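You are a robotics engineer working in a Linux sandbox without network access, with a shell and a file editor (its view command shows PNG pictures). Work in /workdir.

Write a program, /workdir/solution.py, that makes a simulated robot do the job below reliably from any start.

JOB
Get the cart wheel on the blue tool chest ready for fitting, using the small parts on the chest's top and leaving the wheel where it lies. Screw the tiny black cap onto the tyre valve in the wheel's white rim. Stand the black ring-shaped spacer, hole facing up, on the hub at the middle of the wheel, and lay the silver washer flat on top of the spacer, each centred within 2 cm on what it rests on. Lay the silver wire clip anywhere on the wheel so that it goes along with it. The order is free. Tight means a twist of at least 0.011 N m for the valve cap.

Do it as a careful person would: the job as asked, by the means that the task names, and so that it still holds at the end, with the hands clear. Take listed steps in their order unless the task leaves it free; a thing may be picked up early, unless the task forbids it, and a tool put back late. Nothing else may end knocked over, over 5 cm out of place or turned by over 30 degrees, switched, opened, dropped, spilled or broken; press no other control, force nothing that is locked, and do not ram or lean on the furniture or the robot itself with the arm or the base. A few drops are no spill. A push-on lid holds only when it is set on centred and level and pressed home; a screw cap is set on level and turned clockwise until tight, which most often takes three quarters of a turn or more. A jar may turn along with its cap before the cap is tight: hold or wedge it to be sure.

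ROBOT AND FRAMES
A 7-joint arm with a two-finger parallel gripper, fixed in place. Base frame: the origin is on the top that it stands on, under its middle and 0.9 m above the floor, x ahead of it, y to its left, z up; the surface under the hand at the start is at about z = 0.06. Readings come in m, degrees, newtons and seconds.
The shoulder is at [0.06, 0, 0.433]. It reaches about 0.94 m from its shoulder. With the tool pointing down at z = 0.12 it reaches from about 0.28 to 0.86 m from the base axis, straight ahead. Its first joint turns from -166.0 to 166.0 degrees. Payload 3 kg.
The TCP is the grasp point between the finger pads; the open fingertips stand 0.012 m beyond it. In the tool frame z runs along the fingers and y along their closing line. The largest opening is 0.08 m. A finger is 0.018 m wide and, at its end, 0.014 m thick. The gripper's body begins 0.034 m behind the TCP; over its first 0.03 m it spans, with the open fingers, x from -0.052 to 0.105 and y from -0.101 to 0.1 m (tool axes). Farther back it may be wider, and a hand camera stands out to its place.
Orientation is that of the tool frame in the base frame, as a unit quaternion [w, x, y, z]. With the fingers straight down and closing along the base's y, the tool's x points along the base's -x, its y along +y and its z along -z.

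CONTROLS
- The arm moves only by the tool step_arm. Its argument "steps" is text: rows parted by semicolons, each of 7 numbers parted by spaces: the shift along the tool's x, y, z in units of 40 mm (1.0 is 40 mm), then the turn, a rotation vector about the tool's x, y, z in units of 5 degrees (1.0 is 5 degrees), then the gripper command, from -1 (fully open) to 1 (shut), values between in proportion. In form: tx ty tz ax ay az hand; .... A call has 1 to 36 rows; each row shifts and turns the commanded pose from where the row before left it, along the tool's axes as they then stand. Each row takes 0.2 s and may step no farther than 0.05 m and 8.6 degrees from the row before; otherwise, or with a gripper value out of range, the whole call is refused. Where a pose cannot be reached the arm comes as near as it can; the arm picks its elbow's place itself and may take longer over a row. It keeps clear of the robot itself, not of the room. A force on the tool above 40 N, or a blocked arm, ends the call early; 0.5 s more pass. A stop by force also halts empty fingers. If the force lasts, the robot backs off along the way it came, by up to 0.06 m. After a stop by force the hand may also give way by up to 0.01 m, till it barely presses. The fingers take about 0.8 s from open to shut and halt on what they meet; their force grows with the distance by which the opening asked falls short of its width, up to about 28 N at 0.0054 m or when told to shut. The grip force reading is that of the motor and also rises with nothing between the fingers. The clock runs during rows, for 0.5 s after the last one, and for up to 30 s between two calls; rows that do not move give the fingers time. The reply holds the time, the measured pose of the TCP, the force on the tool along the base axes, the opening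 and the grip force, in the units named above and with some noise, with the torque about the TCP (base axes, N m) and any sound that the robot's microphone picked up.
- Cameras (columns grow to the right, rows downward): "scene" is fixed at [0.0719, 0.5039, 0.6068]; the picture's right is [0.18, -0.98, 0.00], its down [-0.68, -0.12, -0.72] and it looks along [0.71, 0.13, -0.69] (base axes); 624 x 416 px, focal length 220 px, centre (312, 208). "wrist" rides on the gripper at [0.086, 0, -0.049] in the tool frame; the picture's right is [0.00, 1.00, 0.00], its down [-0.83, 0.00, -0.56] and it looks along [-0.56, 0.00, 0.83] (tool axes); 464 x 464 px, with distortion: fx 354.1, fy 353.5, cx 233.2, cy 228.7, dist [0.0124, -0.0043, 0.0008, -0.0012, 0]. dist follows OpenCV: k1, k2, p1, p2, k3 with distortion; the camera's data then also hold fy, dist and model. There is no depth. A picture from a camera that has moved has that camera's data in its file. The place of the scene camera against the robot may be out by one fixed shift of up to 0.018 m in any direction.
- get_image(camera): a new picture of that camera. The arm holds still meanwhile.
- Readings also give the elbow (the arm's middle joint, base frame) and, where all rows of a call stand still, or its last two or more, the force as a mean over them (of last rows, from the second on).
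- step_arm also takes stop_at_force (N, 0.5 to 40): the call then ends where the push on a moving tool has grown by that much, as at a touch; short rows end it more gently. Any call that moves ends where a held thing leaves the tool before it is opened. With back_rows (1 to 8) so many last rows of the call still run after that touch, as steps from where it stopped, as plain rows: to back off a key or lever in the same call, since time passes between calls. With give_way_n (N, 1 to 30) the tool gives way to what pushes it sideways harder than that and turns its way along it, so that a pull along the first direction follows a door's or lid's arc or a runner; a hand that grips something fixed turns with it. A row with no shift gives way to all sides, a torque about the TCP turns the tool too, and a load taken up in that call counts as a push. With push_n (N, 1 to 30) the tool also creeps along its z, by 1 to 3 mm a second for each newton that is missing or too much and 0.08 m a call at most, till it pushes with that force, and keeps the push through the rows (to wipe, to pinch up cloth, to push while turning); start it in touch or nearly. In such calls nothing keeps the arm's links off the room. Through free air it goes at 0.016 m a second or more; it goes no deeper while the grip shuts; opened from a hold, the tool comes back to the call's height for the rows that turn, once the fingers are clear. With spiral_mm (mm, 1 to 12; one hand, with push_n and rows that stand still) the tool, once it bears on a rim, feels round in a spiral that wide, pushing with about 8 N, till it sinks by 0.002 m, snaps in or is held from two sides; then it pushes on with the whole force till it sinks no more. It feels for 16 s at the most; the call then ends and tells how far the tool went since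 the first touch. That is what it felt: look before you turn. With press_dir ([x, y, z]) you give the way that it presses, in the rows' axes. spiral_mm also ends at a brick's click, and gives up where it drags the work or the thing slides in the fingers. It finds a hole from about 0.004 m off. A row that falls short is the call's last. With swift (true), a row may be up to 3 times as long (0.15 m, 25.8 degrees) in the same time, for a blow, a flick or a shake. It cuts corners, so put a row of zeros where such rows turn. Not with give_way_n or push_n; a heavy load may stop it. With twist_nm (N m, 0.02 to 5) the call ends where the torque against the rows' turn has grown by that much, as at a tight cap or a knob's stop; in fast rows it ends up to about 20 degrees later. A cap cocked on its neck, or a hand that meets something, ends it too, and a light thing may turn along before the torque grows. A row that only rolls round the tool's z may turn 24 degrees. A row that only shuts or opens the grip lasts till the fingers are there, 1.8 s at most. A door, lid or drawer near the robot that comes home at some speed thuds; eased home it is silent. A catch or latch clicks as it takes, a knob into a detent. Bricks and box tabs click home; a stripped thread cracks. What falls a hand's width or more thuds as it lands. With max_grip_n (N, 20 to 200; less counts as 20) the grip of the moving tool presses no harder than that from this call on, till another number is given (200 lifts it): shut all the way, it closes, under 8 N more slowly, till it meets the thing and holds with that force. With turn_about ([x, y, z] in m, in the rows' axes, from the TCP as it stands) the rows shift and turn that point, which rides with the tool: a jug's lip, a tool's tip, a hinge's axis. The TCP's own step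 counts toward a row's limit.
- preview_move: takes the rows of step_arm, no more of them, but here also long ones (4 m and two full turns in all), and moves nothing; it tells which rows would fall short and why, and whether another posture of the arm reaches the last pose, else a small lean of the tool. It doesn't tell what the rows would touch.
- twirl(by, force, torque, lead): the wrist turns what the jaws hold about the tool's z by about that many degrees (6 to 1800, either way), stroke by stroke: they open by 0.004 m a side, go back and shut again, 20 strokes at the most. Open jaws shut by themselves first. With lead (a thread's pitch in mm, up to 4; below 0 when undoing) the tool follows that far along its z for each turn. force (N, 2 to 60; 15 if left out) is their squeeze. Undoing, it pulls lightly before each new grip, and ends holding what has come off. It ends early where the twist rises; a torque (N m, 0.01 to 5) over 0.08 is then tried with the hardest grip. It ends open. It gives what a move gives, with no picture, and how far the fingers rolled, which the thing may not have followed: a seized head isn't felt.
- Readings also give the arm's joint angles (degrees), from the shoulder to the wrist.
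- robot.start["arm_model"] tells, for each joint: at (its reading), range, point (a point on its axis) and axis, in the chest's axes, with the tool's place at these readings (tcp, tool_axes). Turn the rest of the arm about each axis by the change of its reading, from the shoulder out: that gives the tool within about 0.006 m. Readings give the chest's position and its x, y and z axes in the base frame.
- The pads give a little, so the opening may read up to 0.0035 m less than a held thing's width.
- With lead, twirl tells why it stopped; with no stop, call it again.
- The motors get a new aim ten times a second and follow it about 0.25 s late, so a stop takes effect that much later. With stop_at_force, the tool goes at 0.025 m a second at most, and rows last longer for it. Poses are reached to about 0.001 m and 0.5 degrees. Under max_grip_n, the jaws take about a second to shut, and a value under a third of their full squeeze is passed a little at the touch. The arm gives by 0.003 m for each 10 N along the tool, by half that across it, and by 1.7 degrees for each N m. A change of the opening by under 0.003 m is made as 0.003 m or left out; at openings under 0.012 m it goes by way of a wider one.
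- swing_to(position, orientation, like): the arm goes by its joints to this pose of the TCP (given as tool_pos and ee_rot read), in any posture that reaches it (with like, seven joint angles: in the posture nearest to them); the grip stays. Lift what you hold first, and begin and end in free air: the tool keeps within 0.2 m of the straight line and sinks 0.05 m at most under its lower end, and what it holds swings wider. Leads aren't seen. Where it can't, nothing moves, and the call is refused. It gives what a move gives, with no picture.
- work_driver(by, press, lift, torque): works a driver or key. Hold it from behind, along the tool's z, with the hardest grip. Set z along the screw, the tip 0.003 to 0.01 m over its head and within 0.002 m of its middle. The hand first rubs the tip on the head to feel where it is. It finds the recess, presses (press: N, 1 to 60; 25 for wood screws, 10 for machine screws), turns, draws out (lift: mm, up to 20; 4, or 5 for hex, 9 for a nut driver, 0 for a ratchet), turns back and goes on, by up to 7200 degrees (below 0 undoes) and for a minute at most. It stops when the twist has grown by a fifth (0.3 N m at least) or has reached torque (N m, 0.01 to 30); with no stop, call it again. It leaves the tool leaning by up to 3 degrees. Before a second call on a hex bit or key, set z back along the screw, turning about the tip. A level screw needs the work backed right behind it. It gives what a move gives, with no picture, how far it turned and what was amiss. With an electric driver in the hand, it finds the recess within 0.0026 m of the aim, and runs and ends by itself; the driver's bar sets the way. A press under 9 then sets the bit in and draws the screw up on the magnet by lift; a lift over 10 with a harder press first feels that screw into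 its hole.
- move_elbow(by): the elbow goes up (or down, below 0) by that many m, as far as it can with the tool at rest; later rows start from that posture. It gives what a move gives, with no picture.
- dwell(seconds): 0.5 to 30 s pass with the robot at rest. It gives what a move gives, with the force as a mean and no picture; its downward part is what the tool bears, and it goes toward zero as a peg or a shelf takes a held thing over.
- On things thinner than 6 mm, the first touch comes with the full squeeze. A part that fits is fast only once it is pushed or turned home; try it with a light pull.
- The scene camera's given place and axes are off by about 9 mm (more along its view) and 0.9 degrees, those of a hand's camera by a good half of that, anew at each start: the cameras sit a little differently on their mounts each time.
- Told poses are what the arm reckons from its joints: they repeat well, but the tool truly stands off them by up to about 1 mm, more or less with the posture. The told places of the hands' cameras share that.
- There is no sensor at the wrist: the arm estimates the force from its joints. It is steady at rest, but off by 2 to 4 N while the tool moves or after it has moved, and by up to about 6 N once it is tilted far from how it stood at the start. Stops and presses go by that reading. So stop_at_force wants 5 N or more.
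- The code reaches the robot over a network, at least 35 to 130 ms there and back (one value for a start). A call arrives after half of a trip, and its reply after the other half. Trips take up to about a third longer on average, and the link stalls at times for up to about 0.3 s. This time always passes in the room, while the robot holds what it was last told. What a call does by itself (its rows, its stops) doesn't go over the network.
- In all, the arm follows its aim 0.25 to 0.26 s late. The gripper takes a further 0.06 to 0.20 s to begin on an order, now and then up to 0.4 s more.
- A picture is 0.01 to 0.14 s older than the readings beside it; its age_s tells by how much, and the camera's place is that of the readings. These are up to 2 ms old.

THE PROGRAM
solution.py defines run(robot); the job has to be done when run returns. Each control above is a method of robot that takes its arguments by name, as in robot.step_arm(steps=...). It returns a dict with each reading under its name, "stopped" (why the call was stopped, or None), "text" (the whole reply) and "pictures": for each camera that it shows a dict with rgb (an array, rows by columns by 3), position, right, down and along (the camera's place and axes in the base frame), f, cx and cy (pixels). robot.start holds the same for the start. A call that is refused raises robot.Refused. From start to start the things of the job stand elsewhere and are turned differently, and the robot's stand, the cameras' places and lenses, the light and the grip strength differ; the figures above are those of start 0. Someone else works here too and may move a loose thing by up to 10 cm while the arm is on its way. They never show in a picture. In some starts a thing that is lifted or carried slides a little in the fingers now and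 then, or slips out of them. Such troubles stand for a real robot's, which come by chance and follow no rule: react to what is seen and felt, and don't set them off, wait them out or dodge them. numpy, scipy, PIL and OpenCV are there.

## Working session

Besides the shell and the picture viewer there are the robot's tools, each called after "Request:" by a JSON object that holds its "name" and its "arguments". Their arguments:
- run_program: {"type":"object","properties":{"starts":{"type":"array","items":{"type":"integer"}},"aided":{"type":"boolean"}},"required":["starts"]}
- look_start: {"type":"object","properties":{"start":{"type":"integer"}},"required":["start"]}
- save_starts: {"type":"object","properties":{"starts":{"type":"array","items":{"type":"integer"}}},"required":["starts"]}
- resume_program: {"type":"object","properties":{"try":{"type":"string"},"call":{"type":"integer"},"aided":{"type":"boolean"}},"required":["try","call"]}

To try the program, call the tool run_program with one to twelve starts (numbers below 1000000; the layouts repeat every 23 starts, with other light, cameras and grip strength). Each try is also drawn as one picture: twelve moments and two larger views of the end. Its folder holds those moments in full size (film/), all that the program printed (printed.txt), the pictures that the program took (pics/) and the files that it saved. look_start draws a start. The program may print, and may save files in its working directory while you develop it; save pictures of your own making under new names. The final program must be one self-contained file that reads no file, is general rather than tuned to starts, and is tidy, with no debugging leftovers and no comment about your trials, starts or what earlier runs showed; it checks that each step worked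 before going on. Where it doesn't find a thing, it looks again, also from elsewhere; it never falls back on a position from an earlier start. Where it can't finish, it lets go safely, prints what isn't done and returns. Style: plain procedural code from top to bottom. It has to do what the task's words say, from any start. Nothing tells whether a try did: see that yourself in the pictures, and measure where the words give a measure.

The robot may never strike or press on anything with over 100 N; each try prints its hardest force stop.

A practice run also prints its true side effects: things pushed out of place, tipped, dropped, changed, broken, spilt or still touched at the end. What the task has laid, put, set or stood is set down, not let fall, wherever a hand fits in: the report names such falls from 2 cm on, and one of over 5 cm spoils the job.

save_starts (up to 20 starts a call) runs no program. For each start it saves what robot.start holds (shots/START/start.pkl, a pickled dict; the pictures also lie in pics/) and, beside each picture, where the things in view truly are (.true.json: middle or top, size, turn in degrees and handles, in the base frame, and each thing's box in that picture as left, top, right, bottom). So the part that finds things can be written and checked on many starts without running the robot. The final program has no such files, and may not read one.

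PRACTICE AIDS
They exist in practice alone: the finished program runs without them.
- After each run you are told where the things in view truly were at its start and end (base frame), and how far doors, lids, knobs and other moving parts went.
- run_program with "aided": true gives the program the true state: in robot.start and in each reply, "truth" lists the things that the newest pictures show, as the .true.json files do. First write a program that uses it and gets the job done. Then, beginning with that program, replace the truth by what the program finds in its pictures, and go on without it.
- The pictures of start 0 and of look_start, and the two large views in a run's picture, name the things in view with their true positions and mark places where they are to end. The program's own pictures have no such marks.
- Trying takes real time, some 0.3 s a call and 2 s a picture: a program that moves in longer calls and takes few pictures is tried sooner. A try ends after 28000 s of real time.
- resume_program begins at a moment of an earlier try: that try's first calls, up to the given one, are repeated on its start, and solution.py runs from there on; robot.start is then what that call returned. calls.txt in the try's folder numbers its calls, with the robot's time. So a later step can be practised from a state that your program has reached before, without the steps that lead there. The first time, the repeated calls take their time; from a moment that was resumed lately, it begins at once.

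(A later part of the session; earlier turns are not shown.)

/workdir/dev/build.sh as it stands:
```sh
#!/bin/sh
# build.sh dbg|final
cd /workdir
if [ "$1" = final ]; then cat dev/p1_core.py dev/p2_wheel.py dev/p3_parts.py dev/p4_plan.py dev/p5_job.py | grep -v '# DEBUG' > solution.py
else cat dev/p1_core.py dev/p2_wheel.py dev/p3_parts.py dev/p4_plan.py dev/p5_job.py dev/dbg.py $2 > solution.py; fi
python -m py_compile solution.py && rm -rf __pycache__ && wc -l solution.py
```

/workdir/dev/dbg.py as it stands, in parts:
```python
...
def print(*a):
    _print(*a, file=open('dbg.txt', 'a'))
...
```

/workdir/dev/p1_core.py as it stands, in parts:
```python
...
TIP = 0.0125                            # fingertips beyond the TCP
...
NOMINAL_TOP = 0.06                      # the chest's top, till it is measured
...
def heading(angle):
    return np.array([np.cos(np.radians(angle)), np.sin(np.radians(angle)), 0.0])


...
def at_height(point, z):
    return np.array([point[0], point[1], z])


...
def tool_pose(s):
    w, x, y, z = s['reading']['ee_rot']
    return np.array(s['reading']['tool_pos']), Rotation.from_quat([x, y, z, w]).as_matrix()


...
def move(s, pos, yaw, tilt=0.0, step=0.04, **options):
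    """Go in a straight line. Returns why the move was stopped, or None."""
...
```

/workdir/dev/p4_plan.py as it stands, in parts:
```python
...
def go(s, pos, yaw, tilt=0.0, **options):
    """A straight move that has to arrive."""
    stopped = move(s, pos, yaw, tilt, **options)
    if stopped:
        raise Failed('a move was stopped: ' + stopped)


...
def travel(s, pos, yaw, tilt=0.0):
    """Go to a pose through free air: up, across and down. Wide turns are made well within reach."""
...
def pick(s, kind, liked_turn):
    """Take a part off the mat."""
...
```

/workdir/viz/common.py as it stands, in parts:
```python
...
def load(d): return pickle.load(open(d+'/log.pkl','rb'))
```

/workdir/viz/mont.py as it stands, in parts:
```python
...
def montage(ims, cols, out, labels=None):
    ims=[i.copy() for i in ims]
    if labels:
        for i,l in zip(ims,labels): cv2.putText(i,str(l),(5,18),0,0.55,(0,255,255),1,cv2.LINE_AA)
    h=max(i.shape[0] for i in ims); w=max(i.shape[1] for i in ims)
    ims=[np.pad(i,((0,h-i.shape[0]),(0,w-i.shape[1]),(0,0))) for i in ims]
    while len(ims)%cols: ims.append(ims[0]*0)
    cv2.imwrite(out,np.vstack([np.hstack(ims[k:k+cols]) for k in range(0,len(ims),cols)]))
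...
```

```bash
cd /workdir && for r in 30 34; do echo == $r; grep -v -E 'LOOK [0-9]+ (measure_wheel|survey|find_wheel)' runs/016_start$r/dbg.txt | cut -c1-260; done
```

```text
== 30
LOOK 11 approach t=35
  43.4 gripped | pos [0.5103 0.5655 0.0767] ang [141.  -0.] w 0.0082 F [-0.5 -0.9 -0.1] stop None
  47.5 step_arm STOP stopped in row 1: the held thing left the tool; the commanded pose is now the measured one {"joints allow a turn about the tool's z of": [230.0, -140.0], 'heard': 'thud', 'stopped in row 1': 'the held thing left the tool; the commanded pos
  47.5 FAILED cap a move was stopped: stopped in row 1: the held thing left the tool; the commanded pose is now the measured one | pos [0.4956 0.5471 0.2105] ang [141.  -0.] w 0.0000 F [ 1.2 -0.9 -1.7] stop stopped in row 1: the held thing left the tool; the c
LOOK 12 failed t=48 inhand [178.6 -10.3 139.6] size [0.01, 0.009, 0.012]
LOOK 13 run t=52 inhand [-73.  181.9 198.1] size [0.01, 0.009, 0.012]
LOOK 14 approach t=56 inhand [ -6.  -70.5 110. ] size [0.01, 0.009, 0.012]
  66.0 step_arm STOP stopped in row 8: the force on the tool changed by as much as was asked; the commanded pose now lies on the row's line, as far along as the tool got {"joints allow a turn about the tool's z of": [320.0, -20.0], 'stopped in row 8': "the for
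  68.5 gripped | pos [0.7065 0.4017 0.0745] ang [226.   6.] w 0.0118 F [0.9 0.7 1. ] stop None
  71.0 step_arm STOP stopped in row 3: the held thing left the tool; the commanded pose is now the measured one {"joints allow a turn about the tool's z of": [330.0, -20.0], 'heard': 'thud', 'stopped in row 3': 'the held thing left the tool; the commanded pose
  71.0 FAILED clip a move was stopped: stopped in row 3: the held thing left the tool; the commanded pose is now the measured one | pos [0.7057 0.4011 0.2104] ang [226.   6.] w 0.0000 F [-1.4  1.8  1.2] stop stopped in row 3: the held thing left the tool; the 
LOOK 15 failed t=71 inhand [  8.   20.4 149.4] size [0.016, 0.003, 0.048]
LOOK 16 run t=74 inhand [-83.6  21.2 199.2] size [0.016, 0.003, 0.048]
LOOK 17 approach t=78 inhand [ -9.7 244.9 121.6] size [0.016, 0.003, 0.048]
  86.0 gripped | pos [0.5377 0.5503 0.0804] ang [229.   0.] w 0.0235 F [-0.8  0.5  0.2] stop None
  91.2 step_arm STOP stopped in row 7: the held thing left the tool; the commanded pose is now the measured one {"joints allow a turn about the tool's z of": [340.0, -70.0], 'heard': 'thud', 'stopped in row 7': 'the held thing left the tool; the commanded pose
  91.2 FAILED spacer a move was stopped: stopped in row 7: the held thing left the tool; the commanded pose is now the measured one | pos [0.5268 0.2961 0.2342] ang [212.  -0.] w 0.0132 F [ 0.6 -0.8  0.1] stop stopped in row 7: the held thing left the tool; th
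LOOK 18 failed t=91 inhand [  9.9 -13.9 116.2] size [0.024, 0.024, 0.022]
LOOK 19 run t=94 inhand [-49.  -13.9 152.2] size [0.024, 0.024, 0.022]
LOOK 20 approach t=98 inhand [-286.4   92.9  -65.1] size [0.024, 0.024, 0.022]
  106.7 step_arm STOP stopped in row 9: the force on the tool changed by as much as was asked; the commanded pose now lies on the row's line, as far along as the tool got {"joints allow a turn about the tool's z of": [310.0, -40.0], 'stopped in row 9': "the fo
 109.4 gripped | pos [0.6731 0.577  0.0753] ang [223. -24.] w 0.0269 F [ 0.6 -0.8 -1.4] stop None
LOOK 21 bring_to_wheel t=119 inhand [-2.9  0.1 14.3] size [0.03, 0.03, 0.002]
wheel check [-0.0002  0.0001  0.0732] 0.8125
LOOK 22 over t=120 inhand [-3.2 -0.  14.9] size [0.03, 0.03, 0.002]
 124.9 touch None | pos [0.5121 0.2875 0.1772] ang [ 32. -24.] w 0.0269 F [ 0.5  1.2 -0.3] stop None
 124.9 FAILED washer it did not come to rest where it should | pos [0.5121 0.2875 0.1772] ang [ 32. -24.] w 0.0269 F [ 0.5  1.2 -0.3] stop None
LOOK 23 failed t=125 inhand [-2.6  0.4 14.4] size [0.03, 0.03, 0.002]
LOOK 24 run t=133 inhand [-49.6  -0.4 122.3] size [0.03, 0.03, 0.002]
== 34
LOOK 11 approach t=32
  40.9 gripped | pos [0.51   0.5658 0.0773] ang [231.   0.] w 0.0092 F [ 0.3 -0.1  0.1] stop None
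LOOK 12 bring_to_wheel t=46 inhand [-0.9 -0.5 10.9] size [0.01, 0.009, 0.012]
wheel check [0.0001 0.0004 0.0732] 0.8020833333333334
LOOK 13 over t=48 inhand [-1.3 -0.2 12.3] size [0.01, 0.009, 0.012]
LOOK 14 near t=49 inhand [-0.9 -0.6 11.6] size [0.01, 0.009, 0.012]
  52.0 step_arm STOP stopped in row 7: the force on the tool changed by as much as was asked; the commanded pose now lies on the row's line, as far along as the tool got {"joints allow a turn about the tool's z of": [340.0, -70.0], 'stopped in row 7': "the for
  52.0 touch 0.000358834551333731 | pos [0.4263 0.3312 0.1505] ang [220.  -0.] w 0.0085 F [ 0.5 -0.1  1.5] stop stopped in row 7: the force on the tool changed by as much as was asked; the commanded pose now lies on the row's line, as far along as the tool got
  56.0 step_arm STOP stopped in row 10: it sank and bears again, or is held from two sides; the commanded pose is now the measured one {'mean force': [-0.11, -0.68, 5.0], "joints allow a turn about the tool's z of": [340.0, -70.0], 'the tool went since the fir
  56.0 spiral [ 0.0013  0.001  -0.005 ] | pos [0.4269 0.3325 0.1451] ang [220.  -0.] w 0.0085 F [-0.4 -0.2  1.3] stop stopped in row 10: it sank and bears again, or is held from two sides; the commanded pose is now the measured one
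LOOK 15 seated t=56 inhand [-1.  -0.2 11.1] size [0.01, 0.009, 0.012]
LOOK 16 opened t=58
  81.0 twirl 360.0 | pos [0.4261 0.3311 0.1451] ang [40.  0.] w 0.0154 F [ 1.2  0.1 -0.3] stop None
 131.9 twirl 360.0 | pos [0.4257 0.332  0.1439] ang [40.  0.] w 0.0154 F [ 0.   0.  -0.1] stop None
 169.9 twirl 360.0 | pos [0.4259 0.3316 0.1424] ang [41.  0.] w 0.0154 F [ 0.7 -0.2  1.4] stop None
  180.8 twirl STOP the twist at the wrist rose to the torque asked for {'mean force': [0.58, 0.19, 0.25], 'fingers rolled': 2.0, 'strokes': 2}
 180.8 twirl 2.0 | pos [0.426  0.3319 0.1423] ang [36.  0.] w 0.0154 F [0.3 0.3 0.2] stop the twist at the wrist rose to the torque asked for
LOOK 17 tight t=181
LOOK 18 run t=189
LOOK 19 approach t=192
  201.3 step_arm STOP stopped in row 9: the force on the tool changed by as much as was asked; the commanded pose now lies on the row's line, as far along as the tool got {"joints allow a turn about the tool's z of": [330.0, -30.0], 'stopped in row 9': "the fo
 203.5 gripped | pos [0.706  0.4009 0.0725] ang [226.   0.] w 0.0120 F [-0.2  0.   0.7] stop None
LOOK 20 bring_to_wheel t=208 inhand [ 4.4 -1.7 11.5] size [0.016, 0.003, 0.048]
wheel check [0.0001 0.0003 0.0732] 0.8333333333333334
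LOOK 21 over t=211 inhand [ 4.3 -2.8 11.9] size [0.016, 0.003, 0.048]
  215.5 step_arm STOP stopped in row 9: the force on the tool changed by as much as was asked; the commanded pose now lies on the row's line, as far along as the tool got {"joints allow a turn about the tool's z of": [360.0, -60.0], 'stopped in row 9': "the fo
 215.5 touch -0.0010411654486662814 | pos [0.4756 0.1972 0.1576] ang [220.  -0.] w 0.0120 F [-0.7  0.5  1.2] stop stopped in row 9: the force on the tool changed by as much as was asked; the commanded pose now lies on the row's line, as far along as the tool g
LOOK 22 run t=221
LOOK 23 approach t=225
 232.8 gripped | pos [0.6276 0.5495 0.0813] ang [194.  -4.] w 0.0232 F [-0.7  0.   0.9] stop None
LOOK 24 bring_to_wheel t=238 inhand [-2.2 -0.3 10.6] size [0.024, 0.024, 0.022]
wheel check [0.0001 0.0002 0.0732] 0.75
LOOK 25 over t=240 inhand [-1.4 -0.5 10.5] size [0.024, 0.024, 0.022]
  243.9 step_arm STOP stopped in row 6: the force on the tool changed by as much as was asked; the commanded pose now lies on the row's line, as far along as the tool got {"joints allow a turn about the tool's z of": [350.0, -80.0], 'stopped in row 6': "the fo
 243.9 touch -3.8524340611190144e-05 | pos [0.402  0.2848 0.1639] ang [220.  -4.] w 0.0232 F [ 0.4 -0.5  0.6] stop stopped in row 6: the force on the tool changed by as much as was asked; the commanded pose now lies on the row's line, as far along as the tool 
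LOOK 26 run t=248
LOOK 27 approach t=252
  261.4 step_arm STOP stopped in row 10: the force on the tool changed by as much as was asked; the commanded pose now lies on the row's line, as far along as the tool got {"joints allow a turn about the tool's z of": [310.0, -40.0], 'stopped in row 10': "the 
 264.1 gripped | pos [0.6676 0.5123 0.0735] ang [220.  -6.] w 0.0269 F [ 0.3 -0.4  1. ] stop None
  267.9 step_arm STOP stopped in row 4: the held thing left the tool; the commanded pose is now the measured one {"joints allow a turn about the tool's z of": [330.0, -60.0], 'heard': 'thud', 'stopped in row 4': 'the held thing left the tool; the commanded pos
 267.9 FAILED washer a move was stopped: stopped in row 4: the held thing left the tool; the commanded pose is now the measured one | pos [0.5814 0.4378 0.2194] ang [220.  -6.] w 0.0005 F [ 0.1  0.1 -0.1] stop stopped in row 4: the held thing left the tool; th
LOOK 28 failed t=268 inhand [ 22.2 -11.4 161.7] size [0.03, 0.03, 0.002]
LOOK 29 run t=270 inhand [-46.6 -11.1 215.9] size [0.03, 0.03, 0.002]
```

```bash
cd /workdir && for r in 27 28; do echo == $r; grep -E 'FAILED|STOP|gripped|touch' runs/016_start$r/dbg.txt | cut -c1-200; done
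```

```text
== 27
  39.1 gripped | pos [0.711  0.289  0.0778] ang [204.  -0.] w 0.0083 F [-0.3  0.1  0.4] stop None
  50.2 step_arm STOP stopped in row 12: the force on the tool changed by as much as was asked; the commanded pose now lies on the row's line, as far along as the tool got {"joints allow a turn about t
  50.2 touch -0.004647717478023644 | pos [0.4734 0.2557 0.1458] ang [208.   0.] w 0.0083 F [0.1 0.4 0.7] stop stopped in row 12: the force on the tool changed by as much as was asked; the commanded po
  55.5 step_arm STOP stopped in row 10: it sank and bears again, or is held from two sides; the commanded pose is now the measured one {'mean force': [-0.5, -0.02, 4.99], "joints allow a turn about th
  163.8 twirl STOP the twist at the wrist rose to the torque asked for {'mean force': [0.41, -1.44, -0.27], 'fingers rolled': 325.0, 'strokes': 7}
  183.2 step_arm STOP stopped in row 9: the force on the tool changed by as much as was asked; the commanded pose now lies on the row's line, as far along as the tool got {"joints allow a turn about t
 185.7 gripped | pos [0.7333 0.0342 0.0728] ang [180.  -0.] w 0.0000 F [-0.4  0.   0.1] stop None
 185.7 FAILED clip the fingers missed it | pos [0.7333 0.0342 0.0728] ang [180.  -0.] w 0.0000 F [-0.4  0.   0.1] stop None
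 202.1 gripped | pos [0.7659 0.2561 0.0814] ang [200.  -0.] w 0.0219 F [-1.3 -1.2  0.7] stop None
  210.8 step_arm STOP stopped in row 4: the force on the tool changed by as much as was asked; the commanded pose now lies on the row's line, as far along as the tool got {"joints allow a turn about t
 210.8 touch 0.0037522825219763467 | pos [0.4556 0.207  0.1674] ang [208.  -0.] w 0.0218 F [-1.1  0.1  1.1] stop stopped in row 4: the force on the tool changed by as much as was asked; the commanded 
  229.4 step_arm STOP stopped in row 9: the force on the tool changed by as much as was asked; the commanded pose now lies on the row's line, as far along as the tool got {"joints allow a turn about t
 231.7 gripped | pos [0.7996 0.1455 0.0727] ang [191.   0.] w 0.0270 F [-0.5 -0.2  0.7] stop None
 232.9 FAILED washer it slipped from the fingers | pos [0.8    0.1455 0.093 ] ang [191.   0.] w 0.0219 F [ 0.   0.1 -0.6] stop None
== 28
  40.2 gripped | pos [0.5454 0.6009 0.0768] ang [231.   0.] w 0.0092 F [1.2 0.1 0.6] stop None
  52.2 step_arm STOP stopped in row 9: the force on the tool changed by as much as was asked; the commanded pose now lies on the row's line, as far along as the tool got {"joints allow a turn about th
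  52.2 touch -1.4989020884592641e-05 | pos [0.3971 0.3606 0.1498] ang [221.   0.] w 0.0092 F [ 2.  -1.  -0.4] stop stopped in row 9: the force on the tool changed by as much as was asked; the commande
  57.1 step_arm STOP stopped in row 10: it sank and bears again, or is held from two sides; the commanded pose is now the measured one {'mean force': [0.51, -0.71, 3.55], "joints allow a turn about th
  193.5 twirl STOP the twist at the wrist rose to the torque asked for {'mean force': [1.21, -0.48, -0.72], 'fingers rolled': 341.0, 'strokes': 9}
  213.2 step_arm STOP stopped in row 9: the force on the tool changed by as much as was asked; the commanded pose now lies on the row's line, as far along as the tool got {"joints allow a turn about t
 215.6 gripped | pos [0.742  0.4384 0.0743] ang [224. -12.] w 0.0116 F [ 0.5 -1.2  1.5] stop None
  233.9 step_arm STOP stopped in row 8: the force on the tool changed by as much as was asked; the commanded pose now lies on the row's line, as far along as the tool got {"joints allow a turn about t
 233.9 touch -0.0009130392474169802 | pos [0.3592 0.4117 0.159 ] ang [ 41. -12.] w 0.0118 F [ 1.5  0.1 -0.3] stop stopped in row 8: the force on the tool changed by as much as was asked; the commanded
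 256.4 gripped | pos [0.5428 0.5489 0.0804] ang [229.  -0.] w 0.0232 F [ 0.7 -0.3 -1. ] stop None
  267.2 step_arm STOP stopped in row 8: the force on the tool changed by as much as was asked; the commanded pose now lies on the row's line, as far along as the tool got {"joints allow a turn about t
 267.2 touch -0.00041498902088457634 | pos [0.4362 0.3271 0.1626] ang [221.  -0.] w 0.0232 F [ 0.9 -0.3 -0.9] stop stopped in row 8: the force on the tool changed by as much as was asked; the commande
  284.2 step_arm STOP stopped in row 10: the force on the tool changed by as much as was asked; the commanded pose now lies on the row's line, as far along as the tool got {"joints allow a turn about 
 287.3 gripped | pos [0.6534 0.563  0.0766] ang [223. -14.] w 0.0000 F [ 1. -2.  3.] stop None
 287.3 FAILED washer the fingers missed it | pos [0.6534 0.563  0.0766] ang [223. -14.] w 0.0000 F [ 1. -2.  3.] stop None
```

```bash
cd /workdir && cat > viz/pick.py <<'E'
import sys,pickle,numpy as np; sys.path.insert(0,'viz'); from mont import montage
import glob,cv2
# usage: pick.py cols gamma scale run:idx,idx ...
ims=[];labs=[]
for a in sys.argv[4:]:
    r,ii=a.split(':'); L=pickle.load(open(glob.glob('runs/%s_start%s'%tuple(r.split('_')))[0]+'/log.pkl','rb'))
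    for i in ii.split(','):
        for j in ([int(i)] if i.lstrip('-').isdigit() else [k for k,l in enumerate(L) if l['tag']==i]):
            im=((L[j]['pic']['rgb'][:,:,::-1]/255.)**float(sys.argv[2])*255).astype(np.uint8)
            ims.append(cv2.resize(im,None,fx=float(sys.argv[3]),fy=float(sys.argv[3]),interpolation=cv2.INTER_AREA)); labs.append('%s %d %s'%(r,j,L[j]['tag']))
montage(ims,int(sys.argv[1]),'viz/m.png',labs)
E
python viz/pick.py 4 0.7 0.9 016_30:13,14,19,24 016_27:failed 016_28:failed 016_34:12,14,15,17 016_33:-1
python - <<'E'
import pickle
L=pickle.load(open('/workdir/runs/016_start30/log.pkl','rb'))
for i in (12,14,19): print([t for t in L[i]['truth'] if t['name'] in ('valve cap','wheel spacer')])
E
```

```text
[{'name': 'wheel spacer', 'centre': [0.537, 0.55, 0.071], 'size': [0.024, 0.024, 0.022], 'yaw': -46.0, 'tilt': 0, 'foot_top_z': [0.06, 0.082]}, {'name': 'valve cap', 'centre': [0.642, 0.444, 0.071], 'size': [0.01, 0.009, 0.012], 'yaw': 48.0, 'tilt': 111, 'foot_top_z': [0.063, 0.08]}]
[{'name': 'wheel spacer', 'centre': [0.537, 0.55, 0.071], 'size': [0.024, 0.024, 0.022], 'yaw': -46.0, 'tilt': 0, 'foot_top_z': [0.06, 0.082]}, {'name': 'valve cap', 'centre': [0.643, 0.44, 0.066], 'size': [0.01, 0.009, 0.012], 'yaw': -125.0, 'tilt': 180, 'foot_top_z': [0.06, 0.072]}]
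[{'name': 'wheel spacer', 'centre': [0.528, 0.313, 0.118], 'size': [0.024, 0.024, 0.022], 'yaw': -86.0, 'tilt': 0, 'foot_top_z': [0.107, 0.129]}, {'name': 'valve cap', 'centre': [0.643, 0.44, 0.066], 'size': [0.01, 0.009, 0.012], 'yaw': -125.0, 'tilt': 180, 'foot_top_z': [0.06, 0.072]}]
```

View /workdir/viz/m.png

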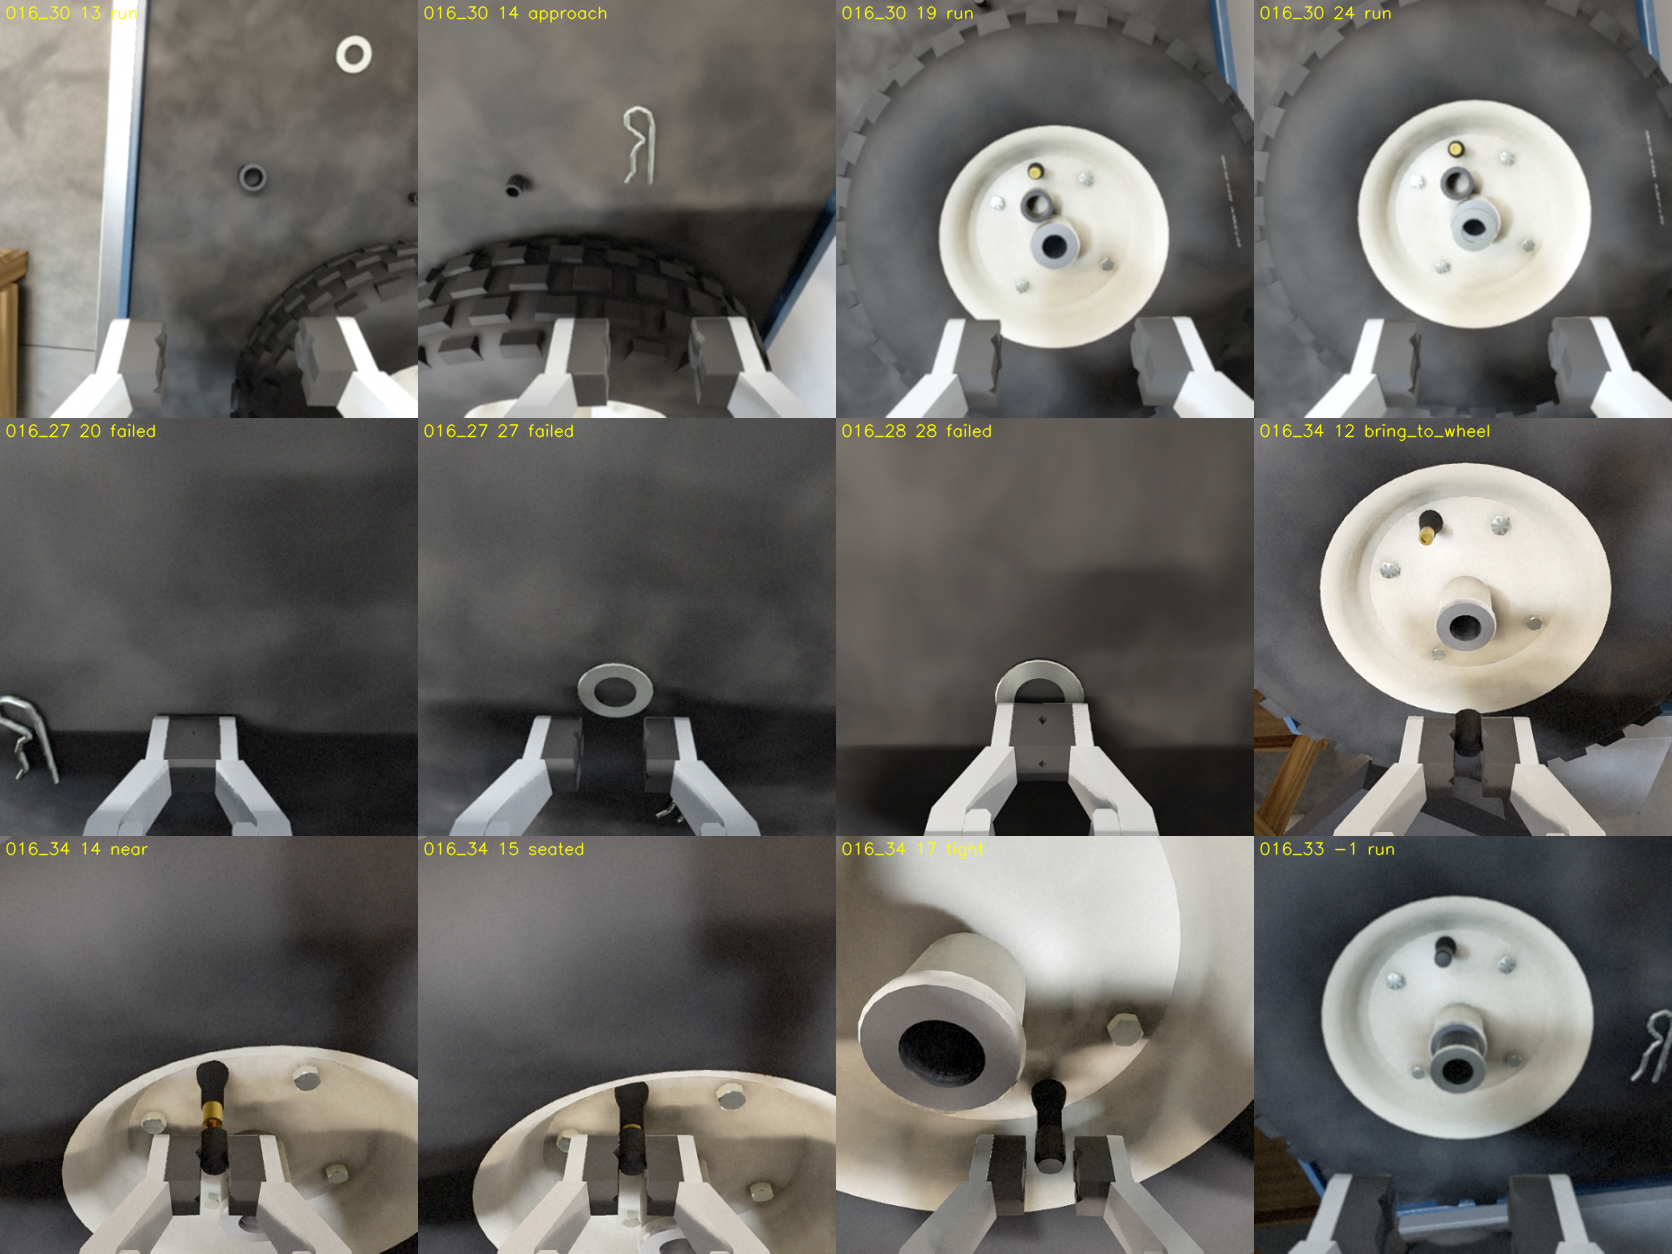

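```bash
cd /workdir
cat > dev/x2.py <<'E'
def run(robot):
    s = {'robot': robot, 'reading': robot.start, 'aim': None, 'opening': 0.0, 'mount': np.zeros(6), 'top': NOMINAL_TOP, 'parts': {}}
    T = {t['name']: t for t in robot.start['truth']}
    w = at_height(T['cart wheel']['centre'], 0.06); va = T['cart wheel']['yaw']
    def probe(p, z0, yaw, tilt=0):
        travel(s, at_height(p, z0), yaw, tilt)
        r = move(s, at_height(p, z0 - 0.06), yaw, tilt, step=0.003, stop_at_force=5)
        z = tool_pose(s)[0][2]
        go(s, at_height(p, z + 0.004), yaw, tilt)
        r = move(s, at_height(p, z - 0.006), yaw, tilt, step=0.0007, stop_at_force=5)
        z = tool_pose(s)[0][2]; go(s, at_height(p, z0), yaw, tilt)
        return z, bool(r)
    if abs(va + 2) < 3:
        for r in (.028, .04, .05, .054, .058, .062, .066, .07, .074, .08, .09, .10, .115, .13, .14, .15, .16, .168):
            z, ok = probe(w + r * heading(va + 180), 0.165, va); print('r %.3f outer %.4f inner %.3f  z %.4f %s' % (r, np.hypot(r + .009, .014), r - .009, z - TIP - .06, ok))
        for a, r in ((135, .045), (90, .045), (0, .052), (0, .036), (0, .039), (0, 0)):
            z, ok = probe(w + r * heading(va + a), 0.165, va); print('a', a, 'r', r, '%.4f' % (z - TIP - .06), ok)
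    else:
        p = np.array([0.62, 0.42, 0.06]); yaw = 135
        for tilt in (0, 20, 28, 36, -40, -48, -56):
            z, ok = probe(p, 0.125, yaw, tilt); print('tilt', tilt, 'tcp %.4f' % (z - .06), 'finger %.4f' % (TIP * np.cos(np.radians(tilt)) + .009 * abs(np.sin(np.radians(tilt)))), ok, s['reading']['joint angles'])
E
dev/build.sh dbg dev/x2.py; python - <<'E'
import json
for k in range(23):
    th={t['name']:t for c in ('scene','wrist') for t in json.load(open(f'/workdir/shots/{k}/pics/000_{c}.true.json'))['things']}
    if k in (8,10,11,19): print(k,{n:t['centre'][:2] for n,t in th.items() if 'drawer' not in n})
E
```

```text
920 solution.py
8 {'cart wheel': [0.452, 0.213], 'wheel spacer': [0.611, 0.516], 'axle washer': [0.672, 0.436], 'axle clip': [0.707, 0.405]}
10 {'cart wheel': [0.519, -0.082], 'wheel spacer': [0.839, 0.033], 'axle washer': [0.808, -0.081], 'axle clip': [0.736, -0.213]}
11 {'cart wheel': [0.402, 0.286], 'wheel spacer': [0.626, 0.549], 'axle washer': [0.666, 0.512], 'axle clip': [0.707, 0.405]}
19 {'cart wheel': [0.453, 0.257], 'wheel spacer': [0.581, 0.518], 'axle washer': [0.676, 0.529], 'axle clip': [0.707, 0.405], 'valve cap': [0.509, 0.566]}
```

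```bash
cd /workdir && sed -i 's/p = np.array(\[0.62, 0.42, 0.06\]); yaw = 135/p = np.array([0.52, 0.46, 0.06])/; s/            z, ok = probe(p, 0.125, yaw, tilt);/            z, ok = probe(p, 0.125, -45 if tilt >= 0 else 135, tilt);/' dev/x2.py && dev/build.sh dbg dev/x2.py
```

```text
920 solution.py
```

Request:
{"name": "run_program", "arguments": {"starts": [31,33], "aided": true}}

```text
start 31: the program ran to its end; ended at 93 s after 48 calls; force stops 0; side effects: none; picture: runs/017_start31/film.png
truly, at the start (base frame, m): cart wheel middle [0.452, 0.213, 0.103], turned 32.0 degrees; wheel spacer middle [0.611, 0.516, 0.071], turned -64.0 degrees; axle washer middle [0.672, 0.436, 0.061], turned 68.0 degrees; axle clip middle [0.707, 0.405, 0.061], turned 135.0 degrees
truly, at the end (base frame, m): cart wheel middle [0.452, 0.213, 0.103], turned 32.0 degrees; wheel spacer middle [0.611, 0.516, 0.071], turned -64.0 degrees; axle washer middle [0.672, 0.436, 0.061], turned 68.0 degrees; axle clip middle [0.707, 0.405, 0.061], turned 135.0 degrees; top tool chest drawer middle [0.467, 0.452, -0.03], slid to 0.0 (shut 0.0, open 0.375); second tool chest drawer middle [0.467, 0.452, -0.126], slid to 0.0 (shut 0.0, open 0.375); third tool chest drawer middle [0.467, 0.452, -0.223], slid to 0.0 (shut 0.0, open 0.375); fourth tool chest drawer middle [0.467, 0.452, -0.32], slid to 0.0 (shut 0.0, open 0.375)
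truly, parts that move: top tool chest drawer slides from 0 (shut) to 375 (open) mm: 0 at the start, 0 to 0 on the way, 0 at the end; second tool chest drawer slides from 0 (shut) to 375 (open) mm: 0 at the start, 0 to 0 on the way, 0 at the end; third tool chest drawer slides from 0 (shut) to 375 (open) mm: 0 at the start, 0 to 0 on the way, 0 at the end; fourth tool chest drawer slides from 0 (shut) to 375 (open) mm: 0 at the start, 0 to 0 on the way, 0 at the end

start 33: the program crashed; ended at 180 s after 119 calls; force stops 6, the hardest at 41 N; side effects: wheel is still touched; picture: runs/017_start33/film.png
truly, at the start (base frame, m): cart wheel middle [0.519, -0.082, 0.103], turned -2.0 degrees; wheel spacer middle [0.839, 0.033, 0.071], turned 166.0 degrees; valve cap middle [0.71, 0.04, 0.066], turned 90.0 degrees
truly, at the end (base frame, m): cart wheel middle [0.518, -0.082, 0.103], turned -2.0 degrees; wheel spacer middle [0.839, 0.033, 0.071], turned 166.0 degrees; top tool chest drawer middle [0.6, -0.01, -0.03], slid to 0.0 (shut 0.0, open 0.375); second tool chest drawer middle [0.6, -0.01, -0.126], slid to 0.0 (shut 0.0, open 0.375); third tool chest drawer middle [0.6, -0.01, -0.223], slid to 0.0 (shut 0.0, open 0.375); fourth tool chest drawer middle [0.6, -0.01, -0.32], slid to 0.0 (shut 0.0, open 0.375)
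truly, parts that move: top tool chest drawer slides from 0 (shut) to 375 (open) mm: 0 at the start, 0 to 0 on the way, 0 at the end; second tool chest drawer slides from 0 (shut) to 375 (open) mm: 0 at the start, 0 to 0 on the way, 0 at the end; third tool chest drawer slides from 0 (shut) to 375 (open) mm: 0 at the start, 0 to 0 on the way, 0 at the end; fourth tool chest drawer slides from 0 (shut) to 375 (open) mm: 0 at the start, 0 to 0 on the way, 0 at the end
Traceback (most recent call last):
  File "solution.py", line 916, in run
    z, ok = probe(w + r * heading(va + a), 0.165, va); print('a', a, 'r', r, '%.4f' % (z - TIP - .06), ok)
            ~~~~~^^^^^^^^^^^^^^^^^^^^^^^^^^^^^^^^^^^^
  File "solution.py", line 908, in probe
    go(s, at_height(p, z + 0.004), yaw, tilt)
    ~~^^^^^^^^^^^^^^^^^^^^^^^^^^^^^^^^^^^^^^^
  File "solution.py", line 559, in go
    raise Failed('a move was stopped: ' + stopped)
<run_path>.Failed: a move was stopped: stopped in row 1: the force on the tool passed its limit at 40 N (the readings are from after the stop); the commanded pose is now the measured one
```

```bash
cd /workdir && grep -hv STOP runs/017_start3[13]/dbg.txt
```

```text
tilt 0 tcp 0.0122 finger 0.0125 True [35.4, 44.2, 9.8, 102.5, -12.0, 33.7, 97.4]
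tilt 20 tcp 0.0147 finger 0.0148 True [65.8, 47.0, -18.9, 100.4, -10.3, 37.3, 105.6]
tilt 28 tcp 0.0151 finger 0.0153 True [77.8, 51.9, -30.8, 99.3, -5.7, 39.0, 106.1]
tilt 36 tcp 0.0162 finger 0.0154 True [88.5, 59.4, -41.6, 97.2, 0.3, 42.4, 105.4]
tilt -40 tcp 0.0153 finger 0.0154 True [56.3, 49.1, -3.5, 93.7, -47.2, 55.0, -47.0]
tilt -48 tcp 0.0151 finger 0.0151 True [59.2, 52.1, -4.5, 90.3, -51.4, 61.8, -43.8]
tilt -56 tcp 0.0182 finger 0.0145 True [61.9, 55.0, -5.4, 87.0, -54.5, 68.7, -41.3]
r 0.028 outer 0.0396 inner 0.019  z 0.0470 True
r 0.040 outer 0.0510 inner 0.031  z 0.0471 True
r 0.050 outer 0.0606 inner 0.041  z 0.0469 True
r 0.054 outer 0.0645 inner 0.045  z 0.0470 True
r 0.058 outer 0.0684 inner 0.049  z 0.0469 True
r 0.062 outer 0.0724 inner 0.053  z 0.0469 True
r 0.066 outer 0.0763 inner 0.057  z 0.0521 True
r 0.070 outer 0.0802 inner 0.061  z 0.0717 True
r 0.074 outer 0.0842 inner 0.065  z 0.0741 True
r 0.080 outer 0.0901 inner 0.071  z 0.0765 True
r 0.090 outer 0.1000 inner 0.081  z 0.0816 True
r 0.100 outer 0.1099 inner 0.091  z 0.0847 True
r 0.115 outer 0.1248 inner 0.106  z 0.0849 True
r 0.130 outer 0.1397 inner 0.121  z 0.0849 True
r 0.140 outer 0.1497 inner 0.131  z 0.0850 True
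r 0.150 outer 0.1596 inner 0.141  z 0.0814 True
r 0.160 outer 0.1696 inner 0.151  z 0.0739 True
r 0.168 outer 0.1776 inner 0.159  z 0.0678 True
a 135 r 0.045 0.0471 True
a 90 r 0.045 0.0470 True
a 0 r 0.052 0.0729 True
```

```bash
cd /workdir && grep -n -E '^(r |a )|40 N' runs/017_start33/dbg.txt | cut -c1-150 | tail -22; tail -8 runs/017_start33/dbg.txt | cut -c1-100; tail -12 runs/017_start33/calls.txt | cut -c1-200
```

```text
29:  85.8 step_arm STOP stopped in row 9: the force on the tool changed by as much as was asked; the commanded pose now lies on the row's line, as far
30:r 0.080 outer 0.0901 inner 0.071  z 0.0765 True
31:  89.2 step_arm STOP stopped in row 6: the force on the tool changed by as much as was asked; the commanded pose now lies on the row's line, as far
32:  92.4 step_arm STOP stopped in row 9: the force on the tool changed by as much as was asked; the commanded pose now lies on the row's line, as far
33:r 0.090 outer 0.1000 inner 0.081  z 0.0816 True
34:  95.5 step_arm STOP stopped in row 4: the force on the tool changed by as much as was asked; the commanded pose now lies on the row's line, as far
35:  98.7 step_arm STOP stopped in row 9: the force on the tool changed by as much as was asked; the commanded pose now lies on the row's line, as far
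36:r 0.100 outer 0.1099 inner 0.091  z 0.0847 True
37:  101.8 step_arm STOP stopped in row 5: the force on the tool changed by as much as was asked; the commanded pose now lies on the row's line, as fa
39:r 0.115 outer 0.1248 inner 0.106  z 0.0849 True
42:r 0.130 outer 0.1397 inner 0.121  z 0.0849 True
44:  118.6 step_arm STOP stopped in row 7: the force on the tool passed its limit at 40 N (the readings are from after the stop); the commanded pose i
45:r 0.140 outer 0.1497 inner 0.131  z 0.0850 True
48:r 0.150 outer 0.1596 inner 0.141  z 0.0814 True
49:  129.2 step_arm STOP stopped in row 8: the force on the tool passed its limit at 40 N (the readings are from after the stop); the commanded pose i
51:r 0.160 outer 0.1696 inner 0.151  z 0.0739 True
54:r 0.168 outer 0.1776 inner 0.159  z 0.0678 True
55:  147.8 step_arm STOP stopped in row 17: the force on the tool passed its limit at 40 N (the readings are from after the stop); the commanded pose 
57:a 135 r 0.045 0.0471 True
60:a 90 r 0.045 0.0470 True
63:a 0 r 0.052 0.0729 True
65:  180.0 step_arm STOP stopped in row 1: the force on the tool passed its limit at 40 N (the readings are from after the stop); the commanded pose i
  158.8 step_arm STOP stopped in row 18: the force on the tool changed by as much as was asked; the 
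  162.0 step_arm STOP stopped in row 9: the force on the tool changed by as much as was asked; the c
a 90 r 0.045 0.0470 True
  168.5 step_arm STOP stopped in row 9: the force on the tool changed by as much as was asked; the c
  171.6 step_arm STOP stopped in row 8: the force on the tool changed by as much as was asked; the c
a 0 r 0.052 0.0729 True
  179.4 step_arm STOP stopped in row 17: the force on the tool changed by as much as was asked; the 
  180.0 step_arm STOP stopped in row 1: the force on the tool passed its limit at 40 N (the readings
108 164.0 s step_arm
109 165.0 s step_arm
110 166.0 s step_arm
111 168.5 s step_arm
112 169.3 s step_arm
113 171.6 s step_arm
114 172.5 s step_arm
115 173.5 s step_arm
116 174.3 s step_arm
117 175.3 s step_arm
118 179.4 s step_arm
119 180.0 s step_arm
```

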